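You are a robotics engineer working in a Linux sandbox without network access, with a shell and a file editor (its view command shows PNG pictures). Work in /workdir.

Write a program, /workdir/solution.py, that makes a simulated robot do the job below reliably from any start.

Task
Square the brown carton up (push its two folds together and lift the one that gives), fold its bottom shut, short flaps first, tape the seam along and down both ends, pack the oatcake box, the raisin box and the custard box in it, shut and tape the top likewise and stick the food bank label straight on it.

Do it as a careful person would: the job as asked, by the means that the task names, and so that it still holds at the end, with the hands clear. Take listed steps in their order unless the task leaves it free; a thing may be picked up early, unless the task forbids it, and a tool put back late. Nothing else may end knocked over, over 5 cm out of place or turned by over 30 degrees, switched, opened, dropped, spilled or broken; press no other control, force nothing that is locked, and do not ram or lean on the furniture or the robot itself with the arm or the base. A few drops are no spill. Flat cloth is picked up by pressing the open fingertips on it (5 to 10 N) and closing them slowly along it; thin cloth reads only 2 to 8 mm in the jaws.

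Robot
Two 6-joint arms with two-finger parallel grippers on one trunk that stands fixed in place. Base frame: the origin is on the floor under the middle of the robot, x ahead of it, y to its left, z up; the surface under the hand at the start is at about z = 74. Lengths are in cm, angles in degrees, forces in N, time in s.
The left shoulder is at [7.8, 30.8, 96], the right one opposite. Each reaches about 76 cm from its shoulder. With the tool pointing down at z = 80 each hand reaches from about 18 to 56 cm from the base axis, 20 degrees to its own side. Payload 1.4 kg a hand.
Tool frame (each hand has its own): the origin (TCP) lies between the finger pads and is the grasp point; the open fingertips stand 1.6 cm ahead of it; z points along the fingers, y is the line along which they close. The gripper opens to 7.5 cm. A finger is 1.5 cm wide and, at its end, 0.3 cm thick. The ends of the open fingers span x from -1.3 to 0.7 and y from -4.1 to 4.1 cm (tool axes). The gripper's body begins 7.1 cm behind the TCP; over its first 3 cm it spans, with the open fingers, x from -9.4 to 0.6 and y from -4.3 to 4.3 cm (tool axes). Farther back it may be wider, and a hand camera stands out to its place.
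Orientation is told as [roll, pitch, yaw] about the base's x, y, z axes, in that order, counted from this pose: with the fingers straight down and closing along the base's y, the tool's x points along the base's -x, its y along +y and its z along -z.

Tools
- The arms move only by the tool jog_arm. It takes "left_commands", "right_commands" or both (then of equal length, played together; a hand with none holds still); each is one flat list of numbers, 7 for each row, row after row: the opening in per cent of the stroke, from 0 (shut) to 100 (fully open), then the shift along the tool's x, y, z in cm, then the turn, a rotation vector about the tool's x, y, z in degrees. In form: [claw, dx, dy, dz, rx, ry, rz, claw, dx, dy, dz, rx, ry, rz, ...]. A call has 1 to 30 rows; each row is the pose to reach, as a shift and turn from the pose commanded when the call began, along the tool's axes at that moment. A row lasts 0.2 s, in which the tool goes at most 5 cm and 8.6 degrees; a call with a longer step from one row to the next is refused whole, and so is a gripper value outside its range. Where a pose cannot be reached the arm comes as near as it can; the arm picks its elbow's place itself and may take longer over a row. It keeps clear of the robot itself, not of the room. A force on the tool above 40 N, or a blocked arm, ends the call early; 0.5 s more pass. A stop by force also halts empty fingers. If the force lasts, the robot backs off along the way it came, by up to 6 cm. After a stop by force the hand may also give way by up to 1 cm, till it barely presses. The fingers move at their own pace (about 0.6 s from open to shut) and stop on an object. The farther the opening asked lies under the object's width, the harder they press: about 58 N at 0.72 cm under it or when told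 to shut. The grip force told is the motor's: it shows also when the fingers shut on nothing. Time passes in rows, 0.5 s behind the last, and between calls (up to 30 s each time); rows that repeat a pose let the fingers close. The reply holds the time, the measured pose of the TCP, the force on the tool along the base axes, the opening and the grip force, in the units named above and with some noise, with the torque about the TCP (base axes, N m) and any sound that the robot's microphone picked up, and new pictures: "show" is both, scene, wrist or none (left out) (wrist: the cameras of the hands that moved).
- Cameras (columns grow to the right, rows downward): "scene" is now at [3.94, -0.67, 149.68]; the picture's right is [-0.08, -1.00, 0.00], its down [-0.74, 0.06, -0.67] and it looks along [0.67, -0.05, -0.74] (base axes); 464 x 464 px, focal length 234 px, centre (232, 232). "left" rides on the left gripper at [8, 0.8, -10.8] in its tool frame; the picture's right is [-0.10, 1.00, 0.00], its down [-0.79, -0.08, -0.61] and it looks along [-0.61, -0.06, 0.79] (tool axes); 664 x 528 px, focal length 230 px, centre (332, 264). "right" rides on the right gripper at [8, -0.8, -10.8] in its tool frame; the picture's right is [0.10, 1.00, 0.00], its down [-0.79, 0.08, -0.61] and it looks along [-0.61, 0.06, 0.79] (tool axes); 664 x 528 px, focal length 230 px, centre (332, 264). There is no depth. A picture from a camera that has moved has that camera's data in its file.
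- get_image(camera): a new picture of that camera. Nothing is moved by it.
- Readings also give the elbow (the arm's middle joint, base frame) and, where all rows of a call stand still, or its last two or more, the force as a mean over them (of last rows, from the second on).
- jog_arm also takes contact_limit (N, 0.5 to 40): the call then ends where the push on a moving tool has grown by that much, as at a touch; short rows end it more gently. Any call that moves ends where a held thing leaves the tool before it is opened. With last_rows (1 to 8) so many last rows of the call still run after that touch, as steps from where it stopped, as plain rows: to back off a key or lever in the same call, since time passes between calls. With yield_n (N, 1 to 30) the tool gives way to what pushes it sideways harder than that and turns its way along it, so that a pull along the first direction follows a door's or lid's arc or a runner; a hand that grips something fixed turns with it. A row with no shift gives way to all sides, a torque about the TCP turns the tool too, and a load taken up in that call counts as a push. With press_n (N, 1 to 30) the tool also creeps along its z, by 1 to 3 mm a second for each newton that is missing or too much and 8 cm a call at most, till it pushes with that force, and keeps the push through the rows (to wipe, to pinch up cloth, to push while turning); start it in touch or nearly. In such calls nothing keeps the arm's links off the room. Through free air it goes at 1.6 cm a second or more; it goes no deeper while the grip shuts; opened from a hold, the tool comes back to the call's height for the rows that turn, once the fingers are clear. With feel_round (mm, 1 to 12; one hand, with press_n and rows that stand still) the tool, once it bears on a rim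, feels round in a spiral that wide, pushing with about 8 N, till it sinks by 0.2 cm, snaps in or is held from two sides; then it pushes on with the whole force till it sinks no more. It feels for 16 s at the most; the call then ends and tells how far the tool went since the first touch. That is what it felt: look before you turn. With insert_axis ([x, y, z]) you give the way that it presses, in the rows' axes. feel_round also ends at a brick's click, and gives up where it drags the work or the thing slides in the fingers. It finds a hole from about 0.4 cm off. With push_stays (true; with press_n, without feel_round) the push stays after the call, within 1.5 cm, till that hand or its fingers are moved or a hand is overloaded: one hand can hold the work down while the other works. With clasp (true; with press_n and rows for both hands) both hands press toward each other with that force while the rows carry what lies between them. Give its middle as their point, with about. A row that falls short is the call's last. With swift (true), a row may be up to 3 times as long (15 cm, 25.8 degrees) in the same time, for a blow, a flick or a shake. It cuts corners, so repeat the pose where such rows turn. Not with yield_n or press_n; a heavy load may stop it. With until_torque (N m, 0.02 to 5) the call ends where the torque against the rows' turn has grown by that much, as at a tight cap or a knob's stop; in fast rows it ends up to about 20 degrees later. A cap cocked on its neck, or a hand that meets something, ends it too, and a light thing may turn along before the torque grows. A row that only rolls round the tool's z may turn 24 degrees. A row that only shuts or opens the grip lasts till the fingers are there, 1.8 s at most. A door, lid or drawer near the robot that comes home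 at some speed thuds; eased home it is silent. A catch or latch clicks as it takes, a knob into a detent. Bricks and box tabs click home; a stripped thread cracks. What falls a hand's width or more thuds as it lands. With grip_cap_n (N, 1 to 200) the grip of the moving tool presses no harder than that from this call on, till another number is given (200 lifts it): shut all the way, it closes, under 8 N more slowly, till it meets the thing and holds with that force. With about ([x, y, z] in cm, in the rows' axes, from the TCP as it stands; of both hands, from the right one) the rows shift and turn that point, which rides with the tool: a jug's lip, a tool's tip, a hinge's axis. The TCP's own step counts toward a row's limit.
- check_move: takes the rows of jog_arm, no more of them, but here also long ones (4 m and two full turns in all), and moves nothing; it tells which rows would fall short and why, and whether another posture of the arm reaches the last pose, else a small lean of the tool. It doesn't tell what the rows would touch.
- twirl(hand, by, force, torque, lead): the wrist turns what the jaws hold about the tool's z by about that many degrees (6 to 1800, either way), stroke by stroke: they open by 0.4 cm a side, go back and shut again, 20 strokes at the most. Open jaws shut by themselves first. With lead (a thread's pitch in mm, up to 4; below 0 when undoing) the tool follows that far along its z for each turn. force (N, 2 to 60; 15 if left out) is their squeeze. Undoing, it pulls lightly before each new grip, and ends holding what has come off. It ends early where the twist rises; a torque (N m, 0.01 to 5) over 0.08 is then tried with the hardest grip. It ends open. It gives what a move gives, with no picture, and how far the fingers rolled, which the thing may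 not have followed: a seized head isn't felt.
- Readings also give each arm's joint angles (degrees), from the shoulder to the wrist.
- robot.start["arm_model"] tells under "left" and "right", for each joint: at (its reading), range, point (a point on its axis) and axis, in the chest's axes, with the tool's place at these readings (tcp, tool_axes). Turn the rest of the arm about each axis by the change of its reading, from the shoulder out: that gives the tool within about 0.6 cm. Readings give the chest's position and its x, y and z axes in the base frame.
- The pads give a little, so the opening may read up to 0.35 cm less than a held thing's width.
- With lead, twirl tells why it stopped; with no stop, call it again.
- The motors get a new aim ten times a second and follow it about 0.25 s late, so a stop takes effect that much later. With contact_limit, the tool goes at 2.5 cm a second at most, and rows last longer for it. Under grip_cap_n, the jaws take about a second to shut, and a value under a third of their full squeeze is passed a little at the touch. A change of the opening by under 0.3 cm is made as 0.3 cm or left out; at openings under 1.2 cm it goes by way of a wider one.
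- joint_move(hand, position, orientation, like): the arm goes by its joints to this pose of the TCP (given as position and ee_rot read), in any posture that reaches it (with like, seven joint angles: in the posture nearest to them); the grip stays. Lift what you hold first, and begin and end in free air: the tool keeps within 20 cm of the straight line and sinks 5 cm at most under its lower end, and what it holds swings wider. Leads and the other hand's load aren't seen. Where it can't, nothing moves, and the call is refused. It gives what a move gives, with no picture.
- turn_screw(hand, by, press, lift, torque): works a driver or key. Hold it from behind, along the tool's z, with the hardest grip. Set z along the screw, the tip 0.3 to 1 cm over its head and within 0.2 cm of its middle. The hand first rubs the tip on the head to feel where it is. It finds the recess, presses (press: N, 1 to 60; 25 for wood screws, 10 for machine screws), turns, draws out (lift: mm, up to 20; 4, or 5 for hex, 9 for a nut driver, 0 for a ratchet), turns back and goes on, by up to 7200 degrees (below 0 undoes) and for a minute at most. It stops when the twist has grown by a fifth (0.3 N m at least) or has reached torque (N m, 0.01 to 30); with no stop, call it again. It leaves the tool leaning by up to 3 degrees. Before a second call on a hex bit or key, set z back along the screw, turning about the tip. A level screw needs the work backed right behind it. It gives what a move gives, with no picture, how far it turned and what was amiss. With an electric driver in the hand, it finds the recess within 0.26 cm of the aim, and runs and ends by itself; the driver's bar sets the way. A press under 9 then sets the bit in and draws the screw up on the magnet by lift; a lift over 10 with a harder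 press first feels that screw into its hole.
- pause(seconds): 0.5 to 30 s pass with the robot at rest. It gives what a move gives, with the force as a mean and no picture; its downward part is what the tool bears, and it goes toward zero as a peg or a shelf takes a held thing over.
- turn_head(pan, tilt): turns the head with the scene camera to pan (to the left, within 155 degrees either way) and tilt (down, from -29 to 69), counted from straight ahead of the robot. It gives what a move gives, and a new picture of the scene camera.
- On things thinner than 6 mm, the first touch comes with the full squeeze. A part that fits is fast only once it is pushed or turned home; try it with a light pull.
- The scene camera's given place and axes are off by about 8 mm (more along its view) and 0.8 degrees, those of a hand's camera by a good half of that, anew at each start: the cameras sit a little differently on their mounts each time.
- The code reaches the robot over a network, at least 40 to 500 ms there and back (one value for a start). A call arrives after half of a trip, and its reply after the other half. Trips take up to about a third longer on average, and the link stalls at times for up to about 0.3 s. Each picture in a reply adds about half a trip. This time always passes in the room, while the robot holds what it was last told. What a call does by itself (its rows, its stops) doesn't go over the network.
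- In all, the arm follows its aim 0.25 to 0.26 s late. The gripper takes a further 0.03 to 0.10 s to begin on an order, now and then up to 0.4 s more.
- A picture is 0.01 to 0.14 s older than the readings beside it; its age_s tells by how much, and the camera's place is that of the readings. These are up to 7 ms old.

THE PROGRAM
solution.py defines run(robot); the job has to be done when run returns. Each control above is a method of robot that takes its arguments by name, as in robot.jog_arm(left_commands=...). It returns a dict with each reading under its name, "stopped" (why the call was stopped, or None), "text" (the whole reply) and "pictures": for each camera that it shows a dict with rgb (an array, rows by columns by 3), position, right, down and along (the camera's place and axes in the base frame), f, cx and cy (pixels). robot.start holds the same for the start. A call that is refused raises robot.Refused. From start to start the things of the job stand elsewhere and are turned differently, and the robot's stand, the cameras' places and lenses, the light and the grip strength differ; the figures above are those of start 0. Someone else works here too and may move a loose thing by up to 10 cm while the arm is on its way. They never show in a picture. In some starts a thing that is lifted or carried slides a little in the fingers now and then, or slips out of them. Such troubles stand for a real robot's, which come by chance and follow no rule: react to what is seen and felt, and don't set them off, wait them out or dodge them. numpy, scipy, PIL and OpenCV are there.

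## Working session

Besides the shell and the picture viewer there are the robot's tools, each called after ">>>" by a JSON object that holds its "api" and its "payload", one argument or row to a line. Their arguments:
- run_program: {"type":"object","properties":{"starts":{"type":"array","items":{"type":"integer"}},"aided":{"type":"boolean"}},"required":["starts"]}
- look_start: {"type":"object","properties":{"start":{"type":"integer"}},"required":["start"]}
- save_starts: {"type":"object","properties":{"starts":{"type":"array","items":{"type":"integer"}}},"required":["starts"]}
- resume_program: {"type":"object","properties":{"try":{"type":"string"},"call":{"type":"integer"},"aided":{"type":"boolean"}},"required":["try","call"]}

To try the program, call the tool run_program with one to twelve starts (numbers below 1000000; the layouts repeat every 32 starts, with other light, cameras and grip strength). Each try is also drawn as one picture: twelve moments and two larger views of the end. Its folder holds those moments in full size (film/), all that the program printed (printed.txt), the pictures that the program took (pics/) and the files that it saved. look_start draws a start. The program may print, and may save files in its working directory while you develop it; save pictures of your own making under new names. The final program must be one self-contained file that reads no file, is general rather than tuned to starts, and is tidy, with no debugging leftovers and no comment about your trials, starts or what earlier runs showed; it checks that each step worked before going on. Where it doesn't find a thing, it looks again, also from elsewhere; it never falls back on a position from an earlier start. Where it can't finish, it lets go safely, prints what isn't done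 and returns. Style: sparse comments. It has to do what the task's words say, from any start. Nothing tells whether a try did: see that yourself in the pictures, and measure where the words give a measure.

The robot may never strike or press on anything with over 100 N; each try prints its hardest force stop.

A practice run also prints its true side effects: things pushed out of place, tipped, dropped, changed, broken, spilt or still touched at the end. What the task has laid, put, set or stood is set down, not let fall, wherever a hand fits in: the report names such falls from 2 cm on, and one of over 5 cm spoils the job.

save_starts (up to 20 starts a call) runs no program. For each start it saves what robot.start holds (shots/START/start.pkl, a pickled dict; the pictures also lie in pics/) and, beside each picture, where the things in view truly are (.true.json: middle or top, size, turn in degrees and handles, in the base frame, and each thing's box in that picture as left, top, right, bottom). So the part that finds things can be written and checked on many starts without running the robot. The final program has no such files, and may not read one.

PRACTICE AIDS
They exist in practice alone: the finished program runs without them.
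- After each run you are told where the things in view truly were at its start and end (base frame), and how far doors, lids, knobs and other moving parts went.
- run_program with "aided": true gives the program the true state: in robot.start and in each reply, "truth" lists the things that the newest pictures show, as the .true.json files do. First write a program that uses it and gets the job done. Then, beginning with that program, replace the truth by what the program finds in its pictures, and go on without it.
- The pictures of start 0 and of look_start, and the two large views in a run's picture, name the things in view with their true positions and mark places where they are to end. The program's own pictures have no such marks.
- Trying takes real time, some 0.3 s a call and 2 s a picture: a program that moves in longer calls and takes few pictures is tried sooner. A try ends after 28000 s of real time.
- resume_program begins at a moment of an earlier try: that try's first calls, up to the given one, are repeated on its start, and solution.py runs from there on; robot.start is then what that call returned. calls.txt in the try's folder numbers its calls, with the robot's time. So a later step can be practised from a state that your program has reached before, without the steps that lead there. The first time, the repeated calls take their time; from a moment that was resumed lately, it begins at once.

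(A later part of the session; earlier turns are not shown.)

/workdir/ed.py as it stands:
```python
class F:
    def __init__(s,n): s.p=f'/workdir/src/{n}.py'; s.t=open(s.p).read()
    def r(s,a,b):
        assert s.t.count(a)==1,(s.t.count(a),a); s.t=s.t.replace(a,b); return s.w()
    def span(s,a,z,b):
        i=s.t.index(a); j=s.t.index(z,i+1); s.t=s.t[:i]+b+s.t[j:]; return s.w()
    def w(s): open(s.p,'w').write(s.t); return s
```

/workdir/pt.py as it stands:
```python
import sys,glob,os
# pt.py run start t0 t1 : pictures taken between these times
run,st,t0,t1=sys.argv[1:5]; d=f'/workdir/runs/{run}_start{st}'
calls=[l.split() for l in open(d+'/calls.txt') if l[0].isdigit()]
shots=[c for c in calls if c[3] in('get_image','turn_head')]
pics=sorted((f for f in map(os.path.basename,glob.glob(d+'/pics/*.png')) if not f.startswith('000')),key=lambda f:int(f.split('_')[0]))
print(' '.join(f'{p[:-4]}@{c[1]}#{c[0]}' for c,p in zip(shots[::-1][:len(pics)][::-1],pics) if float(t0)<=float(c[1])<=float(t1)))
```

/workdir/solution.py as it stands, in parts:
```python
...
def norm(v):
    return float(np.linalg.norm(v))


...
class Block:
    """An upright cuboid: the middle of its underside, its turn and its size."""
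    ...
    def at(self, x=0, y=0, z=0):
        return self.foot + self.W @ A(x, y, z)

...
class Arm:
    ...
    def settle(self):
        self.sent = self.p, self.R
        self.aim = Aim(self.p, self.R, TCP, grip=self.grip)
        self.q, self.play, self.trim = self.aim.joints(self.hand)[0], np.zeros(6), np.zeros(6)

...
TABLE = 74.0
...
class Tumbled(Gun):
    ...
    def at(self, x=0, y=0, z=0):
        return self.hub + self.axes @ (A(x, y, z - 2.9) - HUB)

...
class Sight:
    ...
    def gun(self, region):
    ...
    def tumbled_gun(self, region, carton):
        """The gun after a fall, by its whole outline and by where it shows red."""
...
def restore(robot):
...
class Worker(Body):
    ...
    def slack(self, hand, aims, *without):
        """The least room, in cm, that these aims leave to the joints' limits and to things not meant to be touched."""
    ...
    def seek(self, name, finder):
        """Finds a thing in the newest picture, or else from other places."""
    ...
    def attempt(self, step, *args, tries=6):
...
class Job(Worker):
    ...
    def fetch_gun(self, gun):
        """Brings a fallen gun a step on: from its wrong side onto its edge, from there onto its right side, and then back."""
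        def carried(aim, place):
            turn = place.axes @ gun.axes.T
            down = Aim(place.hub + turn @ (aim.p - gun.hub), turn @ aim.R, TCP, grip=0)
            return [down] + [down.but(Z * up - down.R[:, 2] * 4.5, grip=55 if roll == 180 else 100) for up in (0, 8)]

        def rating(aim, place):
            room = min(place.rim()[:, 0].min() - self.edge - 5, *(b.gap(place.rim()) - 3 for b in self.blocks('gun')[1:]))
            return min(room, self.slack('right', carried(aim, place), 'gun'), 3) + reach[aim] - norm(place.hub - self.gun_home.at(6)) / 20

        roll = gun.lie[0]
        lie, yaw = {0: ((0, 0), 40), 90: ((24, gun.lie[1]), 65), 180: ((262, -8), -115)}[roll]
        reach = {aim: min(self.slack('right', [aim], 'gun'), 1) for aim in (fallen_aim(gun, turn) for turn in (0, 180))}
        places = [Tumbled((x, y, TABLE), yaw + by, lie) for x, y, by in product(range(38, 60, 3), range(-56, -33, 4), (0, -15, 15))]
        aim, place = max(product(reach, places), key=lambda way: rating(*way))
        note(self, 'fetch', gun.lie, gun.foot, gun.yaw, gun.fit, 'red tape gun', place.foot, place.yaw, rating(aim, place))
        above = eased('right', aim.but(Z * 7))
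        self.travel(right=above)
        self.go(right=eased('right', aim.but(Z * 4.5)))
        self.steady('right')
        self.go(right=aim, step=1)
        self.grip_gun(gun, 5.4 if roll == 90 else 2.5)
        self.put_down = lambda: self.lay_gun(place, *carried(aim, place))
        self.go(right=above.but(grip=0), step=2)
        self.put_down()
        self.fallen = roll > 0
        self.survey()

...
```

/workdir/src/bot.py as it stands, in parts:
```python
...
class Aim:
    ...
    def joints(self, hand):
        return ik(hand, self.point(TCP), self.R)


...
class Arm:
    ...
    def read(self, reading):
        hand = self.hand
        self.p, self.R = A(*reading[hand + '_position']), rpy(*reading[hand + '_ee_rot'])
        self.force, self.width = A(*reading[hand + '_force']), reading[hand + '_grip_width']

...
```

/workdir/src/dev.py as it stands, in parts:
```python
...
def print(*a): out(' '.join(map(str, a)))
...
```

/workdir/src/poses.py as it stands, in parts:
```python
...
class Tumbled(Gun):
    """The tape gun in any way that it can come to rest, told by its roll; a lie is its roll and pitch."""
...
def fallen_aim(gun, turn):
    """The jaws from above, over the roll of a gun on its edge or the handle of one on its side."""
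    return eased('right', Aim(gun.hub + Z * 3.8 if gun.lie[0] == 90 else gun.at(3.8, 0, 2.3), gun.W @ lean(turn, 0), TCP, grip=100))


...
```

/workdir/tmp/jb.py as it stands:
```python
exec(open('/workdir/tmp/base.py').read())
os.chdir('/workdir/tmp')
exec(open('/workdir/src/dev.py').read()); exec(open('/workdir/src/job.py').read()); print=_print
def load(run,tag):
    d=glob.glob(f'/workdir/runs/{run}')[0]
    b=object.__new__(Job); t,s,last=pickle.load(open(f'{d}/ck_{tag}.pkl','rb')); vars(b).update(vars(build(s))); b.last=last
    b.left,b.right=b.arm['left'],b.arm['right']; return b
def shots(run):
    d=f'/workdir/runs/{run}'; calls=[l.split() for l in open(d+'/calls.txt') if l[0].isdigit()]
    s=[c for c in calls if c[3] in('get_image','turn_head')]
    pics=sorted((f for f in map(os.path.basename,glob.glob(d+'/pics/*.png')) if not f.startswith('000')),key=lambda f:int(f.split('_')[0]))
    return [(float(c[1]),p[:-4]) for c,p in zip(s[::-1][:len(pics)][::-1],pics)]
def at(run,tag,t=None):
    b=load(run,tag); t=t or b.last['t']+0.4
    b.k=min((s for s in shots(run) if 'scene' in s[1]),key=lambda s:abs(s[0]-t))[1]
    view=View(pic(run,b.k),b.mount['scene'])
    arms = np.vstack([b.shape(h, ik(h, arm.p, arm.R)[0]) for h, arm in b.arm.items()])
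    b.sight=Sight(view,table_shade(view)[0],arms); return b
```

>>> {"api": "resume_program", "payload": {
  "try": "127_start11",
  "call": 543,
  "aided": true
}}

```text
start 11: the program ran to its end; ended at 1193 s after 156 calls; force stops 0; side effects: none; picture: runs/137_start11/film.png
truly, at the start (base frame, cm): brown carton middle [45.6, -14.8, 74.2], turned -91.0 degrees; oatcake box middle [36.1, 19.6, 76.0], turned -100.0 degrees; brown carton inside top [41.1, -14.7, 81.8], turned -91.0 degrees; raisin box middle [49.0, 6.6, 75.8], turned 25.0 degrees; custard box middle [47.8, 21.0, 76.1], turned -47.0 degrees; food bank label middle [70.5, 0.0, 81.5], turned -110.0 degrees; brown carton left bottom flap middle [37.1, -11.1, 74.8], turned to 0.0 degrees (shut 90.0, open 0.0); brown carton front bottom flap middle [36.7, -14.6, 74.2], turned to 0.0 degrees (shut 90.0, open 0.0); brown carton left wall middle [45.6, -11.3, 74.8], turned to 2.0 degrees (shut 90.0, open 0.0); brown carton back bottom flap middle [36.4, -29.6, 75.1], turned to 0.0 degrees (shut 90.0, open 0.0); brown carton back wall middle [45.3, -29.8, 75.1], turned to 178.0 degrees (shut 90.0, open 0.0); brown carton left top flap middle [54.1, -11.4, 74.8], turned to 0.0 degrees (shut 90.0, open 0.0); brown carton front top flap middle [54.4, -14.9, 74.2], turned to 0.0 degrees (shut 90.0, open 0.0); brown carton back top flap middle [54.2, -29.9, 75.1], turned to 0.0 degrees (shut 90.0, open 0.0)
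truly, at the end (base frame, cm): brown carton middle [30.8, -2.0, 79.2], turned 90.0 degrees; food bank label middle [70.5, 0.0, 81.5], turned -110.0 degrees; red tape gun middle [52.5, -67.2, 76.7], turned -164.0 degrees; carton leaflet middle [80.9, -39.3, 87.3], turned -88.0 degrees
truly, parts that move: brown carton left bottom flap turns from 90 (shut) to 0 (open) degrees: 0 at the start, 0 to 0 on the way, 0 at the end; brown carton front bottom flap turns from 90 (shut) to 0 (open) degrees: 0 at the start, 0 to 0 on the way, 0 at the end; brown carton left wall turns from 90 (shut) to 0 (open) degrees: 2 at the start, 2 to 87.7 on the way, 87.7 at the end; brown carton back bottom flap turns from 90 (shut) to 0 (open) degrees: 0 at the start, 0 to 0 on the way, 0 at the end; brown carton back wall turns from 90 (shut) to 0 (open) degrees: 178 at the start, 178 to 178 on the way, 178 at the end; brown carton left top flap turns from 90 (shut) to 0 (open) degrees: 0 at the start, 0 to 0 on the way, 0 at the end; brown carton front top flap turns from 90 (shut) to 0 (open) degrees: 0 at the start, 0 to 90.3 on the way, 90.3 at the end; brown carton back top flap turns from 90 (shut) to 0 (open) degrees: 0 at the start, 0 to 89.8 on the way, 89.8 at the end
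DROP 0 -30 3
[fetch t935] (90, -129) [49.8 -35.6 74. ] 156.85 0.84 red[48.5, -35.0, 82.7] y-22 t90 [47. -56. 74.] 50 3.74 
[fetch t964] (0, 0) [44.2 -53.6 74. ] -105.05 1.33 red[44.6, -49.9, 76.9] y-104 t0 [47. -52. 74.] 40 3.81 
  ! t1017 heard: thud
DROP 1 0 18
[fetch t1022] (90, 158) [53. -43.6 74. ] -94.45 1.14 red[52.9, -47.3, 78.9] y85 t90 [47. -56. 74.] 80 3.74 
[fetch t1054] (0, 0) [42.5 -53.9 74. ] -120.60 1.30 red[43.8, -50.4, 76.9] y-119 t0 [47. -52. 74.] 40 3.81 
DROP 2 15 10
[fetch t1109] (180, 0) [45.2 -25.1 74. ] 150.15 0.85 red[48.1, -27.8, 76.7] y151 t176 [53. -56. 74.] -130 3.54 
  ! t1139 stopped in row 7 (right hand): the held thing left the tool; the commanded pose is now the measured one
<lambda>: an arm was stopped on its way
[fetch t1144] (180, 0) [47.6 -63.5 74. ] -137.00 1.11 red[51.0, -61.9, 76.7] y-141 t176 [59. -44. 74.] -130 -10.13 
<lambda>: missed the tape gun
[fetch t1160] (180, 0) [47.5 -63.8 74. ] -135.75 1.10 red[51.0, -62.2, 76.7] y-139 t176 [59. -44. 74.] -130 -10.26 
<lambda>: missed the tape gun
[fetch t1178] (180, 0) [47.6 -64.1 74. ] -134.50 1.08 red[51.0, -62.3, 76.7] y-138 t176 [59. -52. 74.] -130 -11.71 
<lambda>: missed the tape gun
TROUBLE missed the tape gun
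```

```bash
cd /workdir && sed -n '/DROP 2/,$p' runs/137_start11/full.txt | grep -E "gun t|gundown|heard" | cut -c1-160; python3 pt.py 137 11 1128 1140 | tail -8 | cut -c1-200; cat > tmp/t2.py <<'EOF'
exec(open('/workdir/tmp/jb.py').read())
for g in (Tumbled((47.6,-63.5,74),-137,(180,0)),Tumbled((45.2,-25.1,74),150,(180,0))):
  for t in (0,180):
    a=fallen_aim(g,t); print(a.p,a.joints('right'),g.axes.T@a.R[:,2])
EOF
python3 tmp/t2.py
```

```text
[gun t1121] 2.18 Re[0.1 -0.1 -0.1] rtf=95
[gundown t1130] red[55.1, -53.2, 89.4] y-132 t97 [58.3 -49.  90. ] 2.18 Re[-0.3 -0.4 0.5] 
[gun t1154] 5.44 Re[-0.1 -0.  0.5] 
[gun t1171] 5.44 Re[-0.1 -0.1 0.6] 
[gun t1190] 0.96 Re[1.6 -2.5 2.7] 

[ 56.  -59.3  77.5] (array([-35. ,  71.3,  41.1,  55.6,  89.1, 102.1]), np.float64(3.180554916851378)) [-0.1 -0.2  1. ]
[ 56.  -59.3  77.5] (array([-25.9,  71.5,  40.8,  49.8,  91.4, -69.1]), np.float64(3.082588500929134)) [-0.1 -0.3  1. ]
[ 51.6 -31.9  77.5] (array([   0.4,   44.3,   91.6,   44.1,   90. , -149.6]), np.float64(-31.606889723009687)) [ 0. -0.  1.]
[ 51.6 -31.9  77.5] (array([-4.8, 62.4, 57. , 60.6, 90. , 25.2]), np.float64(9.710003679523176)) [ 0. -0.  1.]
```

```bash
cd /workdir && python3 - <<'EOF'
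from ed import F
j=F('job')
j.r("grip=55 if roll == 180 else 100)","grip=100)")
j.r("""            return min(room, self.slack('right', carried(aim, place), 'gun'), 3) + reach[aim] - norm(place.hub - self.gun_home.at(6)) / 20
""","""            room = min(room, self.slack('right', carried(aim, place), 'gun'), 0.5 if place.lie[0] == 180 else 3)
            return room + reach[aim] - norm(place.hub - self.gun_home.at(6)) / 20
""")
j.r("""        lie, yaw = {0: ((0, 0), 40), 90: ((24, gun.lie[1]), 65), 180: ((262, -8), -115)}[roll]
""","""        goals = {0: [(40, (0, 0))], 90: [(65, (24, gun.lie[1]))], 180: [(-115, (267, 51)), (55, (180, 0))]}[roll]
""")
j.r("for x, y, by in product(range(38, 60, 3), range(-56, -33, 4), (0, -15, 15))]","for (yaw, lie), x, y, by in product(goals, range(38, 60, 3), range(-52, -33, 4), (0, -15, 15))]")
F('poses').r("gun.at(3.8, 0, 2.3)","gun.at(2.2, 0, 2.3)")
x=F('x1')
x.r("((-30, 3, 0), (0, 18, 0), (15, 10, 0), (-35, 5, 0), (5, 16, 0))","((15, 10, 0), (0, 14, 0), (15, 9, 0), (15, 11, 0), (15, 12, 0))")
EOF
grep -n " 11[34][0-9]\." runs/137_start11/calls.txt | head -12; python3 mk.py 127_start11@tape3 loud=fetch x1; cat >> solution.py <<'EOF'

def run(robot):
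    b = restore(robot); b.fallen = True; b.right.settle()
    b.attempt(b.ready_gun, tries=3)
EOF
```

```text
662:662 1131.9 s jog_arm
663:663 1132.8 s jog_arm
664:664 1134.3 s jog_arm
665:665 1136.7 s jog_arm
666:666 1138.7 s jog_arm
667:667 1140.9 s jog_arm
668:668 1144.1 s jog_arm
669:669 1144.1 s get_image
670:670 1148.6 s jog_arm
671:671 1149.4 s jog_arm
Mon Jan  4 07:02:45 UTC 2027
resume 127_start11 call ['543', '906.5', 's', 'jog_arm'] 906.5
undefined: set()
```

```bash
cd /workdir && sed -i 's/b.fallen = True; b.right.settle()/b.fallen = True/' solution.py
```

```text
(no output)
```

>>> {"api": "resume_program", "payload": {
  "try": "137_start11",
  "call": 669,
  "aided": true
}}

```text
start 11: the program crashed; ended at 1207 s after 42 calls; force stops 0; side effects: wj gun on the floor; picture: runs/138_start11/film.png
truly, at the start (base frame, cm): brown carton middle [45.6, -14.8, 74.2], turned -91.0 degrees; oatcake box middle [36.1, 19.6, 76.0], turned -100.0 degrees; brown carton inside top [41.1, -14.7, 81.8], turned -91.0 degrees; raisin box middle [49.0, 6.6, 75.8], turned 25.0 degrees; custard box middle [47.8, 21.0, 76.1], turned -47.0 degrees; food bank label middle [70.5, 0.0, 81.5], turned -110.0 degrees; brown carton left bottom flap middle [37.1, -11.1, 74.8], turned to 0.0 degrees (shut 90.0, open 0.0); brown carton front bottom flap middle [36.7, -14.6, 74.2], turned to 0.0 degrees (shut 90.0, open 0.0); brown carton left wall middle [45.6, -11.3, 74.8], turned to 2.0 degrees (shut 90.0, open 0.0); brown carton back bottom flap middle [36.4, -29.6, 75.1], turned to 0.0 degrees (shut 90.0, open 0.0); brown carton back wall middle [45.3, -29.8, 75.1], turned to 178.0 degrees (shut 90.0, open 0.0); brown carton left top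 flap middle [54.1, -11.4, 74.8], turned to 0.0 degrees (shut 90.0, open 0.0); brown carton front top flap middle [54.4, -14.9, 74.2], turned to 0.0 degrees (shut 90.0, open 0.0); brown carton back top flap middle [54.2, -29.9, 75.1], turned to 0.0 degrees (shut 90.0, open 0.0)
truly, at the end (base frame, cm): brown carton middle [30.8, -2.0, 79.2], turned 90.0 degrees; food bank label middle [70.5, 0.0, 81.5], turned -110.0 degrees
truly, parts that move: brown carton left bottom flap turns from 90 (shut) to 0 (open) degrees: 0 at the start, 0 to 0 on the way, 0 at the end; brown carton front bottom flap turns from 90 (shut) to 0 (open) degrees: 0 at the start, 0 to 90 on the way, 90 at the end; brown carton left wall turns from 90 (shut) to 0 (open) degrees: 2 at the start, 2 to 87.7 on the way, 87.7 at the end; brown carton back bottom flap turns from 90 (shut) to 0 (open) degrees: 0 at the start, 0 to 90 on the way, 90 at the end; brown carton back wall turns from 90 (shut) to 0 (open) degrees: 178 at the start, 92.3 to 178 on the way, 92.3 at the end; brown carton left top flap turns from 90 (shut) to 0 (open) degrees: 0 at the start, 0 to 90 on the way, 90 at the end; brown carton front top flap turns from 90 (shut) to 0 (open) degrees: 0 at the start, 0 to 90.3 on the way, 90.3 at the end; brown carton back top flap turns from 90 (shut) to 0 (open) degrees: 0 at the start, 0 to 89.8 on the way, 89.8 at the end
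  ! t1147 taken
  ! t1162 right hand out of reach, approached as far as the arm can: row 3 (row 3: joint 4 at its end (1 is at the shoulder); short by 0.7 cm and 3.0 degrees)
  ! t1163 right hand out of reach, approached as far as the arm can: row 2 (row 2: joint 4 at its end (1 is at the shoulder); short by 1.1 cm and 4.0 degrees)
ready_gun: an arm was stopped on its way
ready_gun: the tape gun is not to be seen as it should be
ready_gun: the tape gun is not to be seen as it should be
Traceback (most recent call last):
  File "solution.py", line 2164, in run
    b.attempt(b.ready_gun, tries=3)
    ~~~~~~~~~^^^^^^^^^^^^^^^^^^^^^^
  File "solution.py", line 1308, in attempt
    return step(*args)
  File "solution.py", line 1921, in ready_gun
    self.survey()
    ~~~~~~~~~~~^^
  File "solution.py", line 1247, in survey
    self.things['gun'] = self.seek('tape gun', lambda sight: sight.tumbled_gun(right_half, self.things['carton']) if self.fallen else sight.gun(self.top))
                         ~~~~~~~~~^^^^^^^^^^^^^^^^^^^^^^^^^^^^^^^^^^^^^^^^^^^^^^^^^^^^^^^^^^^^^^^^^^^^^^^^^^^^^^^^^^^^^^^^^^^^^^^^^^^^^^^^^^^^^^^^^^^^^^^^
  File "solution.py", line 1237, in seek
    raise Trouble(f'the {name} is not to be seen as it should be')
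<run_path>.Trouble: the tape gun is not to be seen as it should be
```

```bash
cd /workdir && cut -c1-170 runs/138_start11/full.txt | head -12; sed -n 668,685p runs/138_start11/calls.txt | tr '\n' ';'; ls runs/138_start11/film
```

```text
  ! t1147 taken
  ! t1162 right hand out of reach, approached as far as the arm can: row 3 (row 3: joint 4 at its end (1 is at the shoulder); short by 0.7 cm and 3.0 degrees)
  ! t1163 right hand out of reach, approached as far as the arm can: row 2 (row 2: joint 4 at its end (1 is at the shoulder); short by 1.1 cm and 4.0 degrees)
ready_gun: an arm was stopped on its way
ready_gun: the tape gun is not to be seen as it should be
ready_gun: the tape gun is not to be seen as it should be
668 1147.0 s jog_arm;669 1147.1 s get_image;670 1147.2 s get_image;671 1147.4 s get_image;672 1148.8 s turn_head;673 1148.9 s get_image;674 1150.3 s turn_head;675 1151.7 s turn_head;676 1151.8 s get_image;677 1153.2 s turn_head;678 1156.7 s jog_arm;679 1156.7 s get_image;680 1160.3 s jog_arm;681 1161.5 s jog_arm;682 1161.6 s get_image;683 1162.7 s jog_arm;684 1163.7 s jog_arm;685 1164.7 s jog_arm;00_902s.png
01_1061s.png
02_1147s.png
03_1149s.png
04_1150s.png
05_1153s.png
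06_1166s.png
07_1169s.png
08_1171s.png
09_1187s.png
10_1190s.png
11_1207s.png
```

```bash
cd /workdir && python3 - <<'EOF'
from ed import F
x=F('x1')
x.r("((15, 10, 0), (0, 14, 0), (15, 9, 0), (15, 11, 0), (15, 12, 0))","((-20, 4, 0), (-20, 4, 0))")
x.r("b.fallen = True","b.fallen = True; WRONG.append(1)")
x.t+="WRONG = []\n"; x.w()
EOF
python3 mk.py 127_start11@tape3 loud=fetch,gundown x1; sed -i 's/^        reach = {aim: min/        if roll == 90 and WRONG: WRONG.clear(); goals = [(-115, (156, gun.lie[1]))]\n&/' solution.py
```

```text
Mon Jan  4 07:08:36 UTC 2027
resume 127_start11 call ['543', '906.5', 's', 'jog_arm'] 906.5
undefined: set()
```

>>> {"api": "resume_program", "payload": {
  "try": "127_start11",
  "call": 543,
  "aided": true
}}

```text
start 11: the program ran to its end; ended at 1006 s after 59 calls; force stops 0; side effects: none; picture: runs/139_start11/film.png
truly, at the start (base frame, cm): brown carton middle [45.6, -14.8, 74.2], turned -91.0 degrees; oatcake box middle [36.1, 19.6, 76.0], turned -100.0 degrees; brown carton inside top [41.1, -14.7, 81.8], turned -91.0 degrees; raisin box middle [49.0, 6.6, 75.8], turned 25.0 degrees; custard box middle [47.8, 21.0, 76.1], turned -47.0 degrees; food bank label middle [70.5, 0.0, 81.5], turned -110.0 degrees; brown carton left bottom flap middle [37.1, -11.1, 74.8], turned to 0.0 degrees (shut 90.0, open 0.0); brown carton front bottom flap middle [36.7, -14.6, 74.2], turned to 0.0 degrees (shut 90.0, open 0.0); brown carton left wall middle [45.6, -11.3, 74.8], turned to 2.0 degrees (shut 90.0, open 0.0); brown carton back bottom flap middle [36.4, -29.6, 75.1], turned to 0.0 degrees (shut 90.0, open 0.0); brown carton back wall middle [45.3, -29.8, 75.1], turned to 178.0 degrees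 (shut 90.0, open 0.0); brown carton left top flap middle [54.1, -11.4, 74.8], turned to 0.0 degrees (shut 90.0, open 0.0); brown carton front top flap middle [54.4, -14.9, 74.2], turned to 0.0 degrees (shut 90.0, open 0.0); brown carton back top flap middle [54.2, -29.9, 75.1], turned to 0.0 degrees (shut 90.0, open 0.0)
truly, at the end (base frame, cm): brown carton middle [30.8, -2.0, 79.2], turned 90.0 degrees; food bank label middle [70.5, 0.0, 81.5], turned -110.0 degrees; red tape gun middle [45.4, -55.3, 76.9], turned 43.0 degrees
truly, parts that move: brown carton left bottom flap turns from 90 (shut) to 0 (open) degrees: 0 at the start, 0 to 0 on the way, 0 at the end; brown carton front bottom flap turns from 90 (shut) to 0 (open) degrees: 0 at the start, 0 to 0 on the way, 0 at the end; brown carton left wall turns from 90 (shut) to 0 (open) degrees: 2 at the start, 2 to 87.7 on the way, 87.7 at the end; brown carton back bottom flap turns from 90 (shut) to 0 (open) degrees: 0 at the start, 0 to 0 on the way, 0 at the end; brown carton back wall turns from 90 (shut) to 0 (open) degrees: 178 at the start, 178 to 178 on the way, 178 at the end; brown carton left top flap turns from 90 (shut) to 0 (open) degrees: 0 at the start, 0 to 0 on the way, 0 at the end; brown carton front top flap turns from 90 (shut) to 0 (open) degrees: 0 at the start, 0 to 90.3 on the way, 90.3 at the end; brown carton back top flap turns from 90 (shut) to 0 (open) degrees: 0 at the start, 0 to 89.8 on the way, 89.8 at the end
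DROP 0 -20 4
[fetch t934] (0, 0) [48.4 -42.4 74. ] 7.50 1.24 red[45.1, -43.8, 76.9] y7 t0 [47. -52. 74.] 40 3.79 
[gundown t946] red[44.7, -55.1, 84.9] y43 t1 [40.5 -61.3 84.7] 2.18 Re[-0.1 -0.4 0.4] 
DROP 1 -20 4
[fetch t981] (0, 0) [50.1 -39.7 74. ] 11.05 1.22 red[46.9, -41.2, 76.9] y11 t0 [47. -52. 74.] 40 3.79 
[gundown t995] red[44.9, -55.0, 84.7] y43 t4 [40.5 -61.4 84.8] 2.18 Re[-0.1 -0.5 0.5]
```

```bash
cd /workdir && cat > src/x1.py <<'EOF'

WRONG = []
def run(robot):
    b = restore(robot)
    for k in range(2):
        b.fallen = True; WRONG.append(1)
        b.attempt(b.ready_gun, tries=4)
EOF
python3 mk.py 127_start11@tape3 loud=fetch,gundown x1; sed -i 's/^        reach = {aim: min/        if roll == 0 and WRONG: goals = [(-115, (87, -129))]\n        if roll == 90 and WRONG: WRONG.clear(); goals = [(-115, (156, gun.lie[1]))]\n&/' solution.py
```

```text
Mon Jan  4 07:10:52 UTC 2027
resume 127_start11 call ['543', '906.5', 's', 'jog_arm'] 906.5
undefined: set()
```

>>> {"api": "resume_program", "payload": {
  "try": "127_start11",
  "call": 543,
  "aided": true
}}

```text
start 11: the program crashed; ended at 1015 s after 66 calls; force stops 0; side effects: none; picture: runs/140_start11/film.png
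truly, at the start (base frame, cm): brown carton middle [45.6, -14.8, 74.2], turned -91.0 degrees; oatcake box middle [36.1, 19.6, 76.0], turned -100.0 degrees; brown carton inside top [41.1, -14.7, 81.8], turned -91.0 degrees; raisin box middle [49.0, 6.6, 75.8], turned 25.0 degrees; custard box middle [47.8, 21.0, 76.1], turned -47.0 degrees; food bank label middle [70.5, 0.0, 81.5], turned -110.0 degrees; brown carton left bottom flap middle [37.1, -11.1, 74.8], turned to 0.0 degrees (shut 90.0, open 0.0); brown carton front bottom flap middle [36.7, -14.6, 74.2], turned to 0.0 degrees (shut 90.0, open 0.0); brown carton left wall middle [45.6, -11.3, 74.8], turned to 2.0 degrees (shut 90.0, open 0.0); brown carton back bottom flap middle [36.4, -29.6, 75.1], turned to 0.0 degrees (shut 90.0, open 0.0); brown carton back wall middle [45.3, -29.8, 75.1], turned to 178.0 degrees (shut 90.0, open 0.0); brown carton left top flap middle [54.1, -11.4, 74.8], turned to 0.0 degrees (shut 90.0, open 0.0); brown carton front top flap middle [54.4, -14.9, 74.2], turned to 0.0 degrees (shut 90.0, open 0.0); brown carton back top flap middle [54.2, -29.9, 75.1], turned to 0.0 degrees (shut 90.0, open 0.0)
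truly, at the end (base frame, cm): brown carton middle [30.8, -2.0, 79.2], turned 90.0 degrees; food bank label middle [70.5, 0.0, 81.5], turned -110.0 degrees; red tape gun middle [46.2, -53.0, 82.7], turned 82.0 degrees
truly, parts that move: brown carton left bottom flap turns from 90 (shut) to 0 (open) degrees: 0 at the start, 0 to 0 on the way, 0 at the end; brown carton front bottom flap turns from 90 (shut) to 0 (open) degrees: 0 at the start, 0 to 0 on the way, 0 at the end; brown carton left wall turns from 90 (shut) to 0 (open) degrees: 2 at the start, 2 to 87.7 on the way, 87.7 at the end; brown carton back bottom flap turns from 90 (shut) to 0 (open) degrees: 0 at the start, 0 to 0 on the way, 0 at the end; brown carton back wall turns from 90 (shut) to 0 (open) degrees: 178 at the start, 178 to 178 on the way, 178 at the end; brown carton left top flap turns from 90 (shut) to 0 (open) degrees: 0 at the start, 0 to 90 on the way, 90 at the end; brown carton front top flap turns from 90 (shut) to 0 (open) degrees: 0 at the start, 0 to 90.3 on the way, 90.3 at the end; brown carton back top flap turns from 90 (shut) to 0 (open) degrees: 0 at the start, 0 to 89.8 on the way, 89.8 at the end
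[fetch t906] (0, 0) [50.8 -50.  74. ] 24.45 1.20 red[48.0, -52.2, 76.9] y25 t0 [47. -52. 74.] -100 3.69 
[gundown t923] red[46.7, -53.6, 90.7] y82 t88 [47.3 -56.8 97.5] 2.18 Re[0. -0.1 -0.2] 
  ! t928 right hand out of reach, approached as far as the arm can: row 1 (row 1: the arm can't take that pose from this posture; short by 0.0 cm and 3.0 degrees)
ready_gun: the tape gun is not to be seen as it should be
ready_gun: the tape gun is not to be seen as it should be
ready_gun: the tape gun is not to be seen as it should be
ready_gun: the tape gun is not to be seen as it should be
Traceback (most recent call last):
  File "solution.py", line 2151, in run
    b.attempt(b.ready_gun, tries=4)
    ~~~~~~~~~^^^^^^^^^^^^^^^^^^^^^^
  File "solution.py", line 1308, in attempt
    return step(*args)
  File "solution.py", line 1923, in ready_gun
    self.survey()
    ~~~~~~~~~~~^^
  File "solution.py", line 1247, in survey
    self.things['gun'] = self.seek('tape gun', lambda sight: sight.tumbled_gun(right_half, self.things['carton']) if self.fallen else sight.gun(self.top))
                         ~~~~~~~~~^^^^^^^^^^^^^^^^^^^^^^^^^^^^^^^^^^^^^^^^^^^^^^^^^^^^^^^^^^^^^^^^^^^^^^^^^^^^^^^^^^^^^^^^^^^^^^^^^^^^^^^^^^^^^^^^^^^^^^^^
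  File "solution.py", line 1237, in seek
    raise Trouble(f'the {name} is not to be seen as it should be')
<run_path>.Trouble: the tape gun is not to be seen as it should be
```

```bash
cd /workdir && python3 - <<'EOF'
from ed import F
j=F('job')
j.span("        right_half = Block(","        self.find_label(self.label is None)","        self.find_gun()\n")
j.r("    def find_label(self, needed):",'''    def find_gun(self):
        def finder(sight):
            gun = None if self.fallen else sight.gun(self.top)
            return gun or self.gun_home and sight.tumbled_gun(Block((self.edge + 23, -35, TABLE), 0, (46, 80, 5)), self.things['carton'])

        self.things['gun'] = self.seek('tape gun', finder)
        self.fallen = isinstance(self.things['gun'], Tumbled)

    def find_label(self, needed):''')
EOF
python3 mk.py 127_start11@tape3 loud=fetch,gundown x1; sed -i 's/^        reach = {aim: min/        if roll == 0 and WRONG: goals = [(-115, (87, -129))]\n        if roll == 90 and WRONG: WRONG.clear(); goals = [(-115, (156, gun.lie[1]))]\n&/' solution.py
```

```text
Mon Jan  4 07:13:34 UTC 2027
resume 127_start11 call ['543', '906.5', 's', 'jog_arm'] 906.5
undefined: set()
```

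>>> {"api": "resume_program", "payload": {
  "try": "127_start11",
  "call": 543,
  "aided": true
}}

```text
start 11: the program ran to its end; ended at 1190 s after 147 calls; force stops 0; side effects: none; picture: runs/141_start11/film.png
truly, at the start (base frame, cm): brown carton middle [45.6, -14.8, 74.2], turned -91.0 degrees; oatcake box middle [36.1, 19.6, 76.0], turned -100.0 degrees; brown carton inside top [41.1, -14.7, 81.8], turned -91.0 degrees; raisin box middle [49.0, 6.6, 75.8], turned 25.0 degrees; custard box middle [47.8, 21.0, 76.1], turned -47.0 degrees; food bank label middle [70.5, 0.0, 81.5], turned -110.0 degrees; brown carton left bottom flap middle [37.1, -11.1, 74.8], turned to 0.0 degrees (shut 90.0, open 0.0); brown carton front bottom flap middle [36.7, -14.6, 74.2], turned to 0.0 degrees (shut 90.0, open 0.0); brown carton left wall middle [45.6, -11.3, 74.8], turned to 2.0 degrees (shut 90.0, open 0.0); brown carton back bottom flap middle [36.4, -29.6, 75.1], turned to 0.0 degrees (shut 90.0, open 0.0); brown carton back wall middle [45.3, -29.8, 75.1], turned to 178.0 degrees (shut 90.0, open 0.0); brown carton left top flap middle [54.1, -11.4, 74.8], turned to 0.0 degrees (shut 90.0, open 0.0); brown carton front top flap middle [54.4, -14.9, 74.2], turned to 0.0 degrees (shut 90.0, open 0.0); brown carton back top flap middle [54.2, -29.9, 75.1], turned to 0.0 degrees (shut 90.0, open 0.0)
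truly, at the end (base frame, cm): brown carton middle [30.8, -2.0, 79.2], turned 90.0 degrees; food bank label middle [70.5, 0.0, 81.5], turned -110.0 degrees; red tape gun middle [44.9, -46.8, 76.9], turned 43.0 degrees
truly, parts that move: brown carton left bottom flap turns from 90 (shut) to 0 (open) degrees: 0 at the start, 0 to 0 on the way, 0 at the end; brown carton front bottom flap turns from 90 (shut) to 0 (open) degrees: 0 at the start, 0 to 90 on the way, 90 at the end; brown carton left wall turns from 90 (shut) to 0 (open) degrees: 2 at the start, 2 to 87.7 on the way, 87.7 at the end; brown carton back bottom flap turns from 90 (shut) to 0 (open) degrees: 0 at the start, 0 to 90 on the way, 90 at the end; brown carton back wall turns from 90 (shut) to 0 (open) degrees: 178 at the start, 92.3 to 178 on the way, 92.3 at the end; brown carton left top flap turns from 90 (shut) to 0 (open) degrees: 0 at the start, 0 to 90 on the way, 90 at the end; brown carton front top flap turns from 90 (shut) to 0 (open) degrees: 0 at the start, 0 to 90.3 on the way, 90.3 at the end; brown carton back top flap turns from 90 (shut) to 0 (open) degrees: 0 at the start, 0 to 89.8 on the way, 89.8 at the end
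[fetch t906] (0, 0) [50.8 -50.  74. ] 24.45 1.20 red[48.0, -52.2, 76.9] y25 t0 [47. -52. 74.] -100 3.69 
[gundown t924] red[46.4, -53.7, 90.7] y82 t88 [47.3 -56.8 97.4] 2.18 Re[0. -0.1 -0.2] 
  ! t929 right hand out of reach, approached as far as the arm can: row 1 (row 1: the arm can't take that pose from this posture; short by 0.0 cm and 3.0 degrees)
[fetch t935] (90, -129) [46.1 -49.  74. ] -104.80 1.30 red[45.9, -51.2, 82.7] y80 t90 [53. -52. 74.] -115 3.56 
[gundown t950] red[48.5, -61.8, 86.4] y85 t155 [49.7 -50.3 88.4] 5.38 Re[-0.2 0.2 -0.1] lw=88
[fetch t962] (180, 0) [51.1 -57.8 74. ] 58.75 1.14 red[48.5, -60.4, 76.7] y61 t176 [50. -52. 74.] -130 3.63 
[gundown t982] red[50.4, -50.8, 92.3] y-137 t96 [52.8 -48.5 98.1] 2.18 Re[-0.1 -0.  0.4] lw=88
[fetch t993] (90, -129) [47.6 -50.8 74. ] 49.60 1.06 red[48.8, -49.9, 82.7] y-132 t90 [47. -52. 74.] 50 3.72 
[gundown t1010] red[54.2, -44.0, 86.3] y-152 t29 [43.7 -49.7 88. ] 5.22 Re[-0.6 0.1 -0.5] lw=88
[fetch t1022] (0, 0) [49.4 -42.7 74. ] -155.25 1.14 red[52.4, -40.6, 76.9] y-155 t0 [47. -44. 74.] 40 3.46 
[gundown t1040] red[44.8, -46.4, 84.8] y42 t6 [40.5 -53.  84. ] 2.18 Re[-0.1 -0.1 -0.3] lw=88
[fetch t1050] (0, 0) [46.6 -43.7 74. ] 43.00 1.27 red[44.7, -46.9, 76.9] y42 t0 [47. -52. 74.] -100 3.69 
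[gundown t1065] red[47.3, -53.8, 90.6] y76 t90 [47.3 -56.8 97.3] 2.18 Re[0. -0.1 -0.3] 
[fetch t1076] (90, -129) [47.5 -51.1 74. ] -108.50 1.23 red[47.1, -53.3, 82.7] y77 t90 [53. -52. 74.] -115 3.56 
[gundown t1091] red[49.4, -61.9, 86.1] y89 t157 [49.7 -50.4 88.6] 5.34 Re[-0.1 0.1 0.1] lw=88
[fetch t1103] (180, 0) [50.7 -57.9 74. ] 79.00 1.08 red[49.2, -61.2, 76.7] y80 t176 [53. -52. 74.] -115 3.54 
[gundown t1122] red[53.0, -50.6, 92.2] y-122 t103 [54.9 -47.8 98.1] 2.18 Re[0. 0.1 0.4] lw=88
[fetch t1134] (90, -129) [50.9 -51.  74. ] 63.25 0.99 red[51.7, -50.1, 82.7] y-119 t90 [47. -52. 74.] 50 3.72 
[gundown t1151] red[53.9, -46.4, 87.1] y-159 t32 [43.9 -49.8 87.8] 5.06 Re[-0.5 -0. -0.7] lw=88
  ! t1155 stopped in row 1 (right hand): the held thing left the tool; the commanded pose is now the measured one
ready_gun: an arm was stopped
[fetch t1161] (0, 0) [48.8 -47.1 74. ] -153.50 1.17 red[51.8, -44.8, 76.9] y-151 t0 [47. -44. 74.] 40 3.46 
[gundown t1180] red[44.9, -46.5, 84.4] y43 t4 [40.8 -53.  84.3] 2.18 Re[0.2 -0.2 0. ] lw=88
```

```bash
cd /workdir && cp -r src src_bak141 && python3 mk.py tries=4
```

```text
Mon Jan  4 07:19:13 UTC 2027
undefined: set()
```

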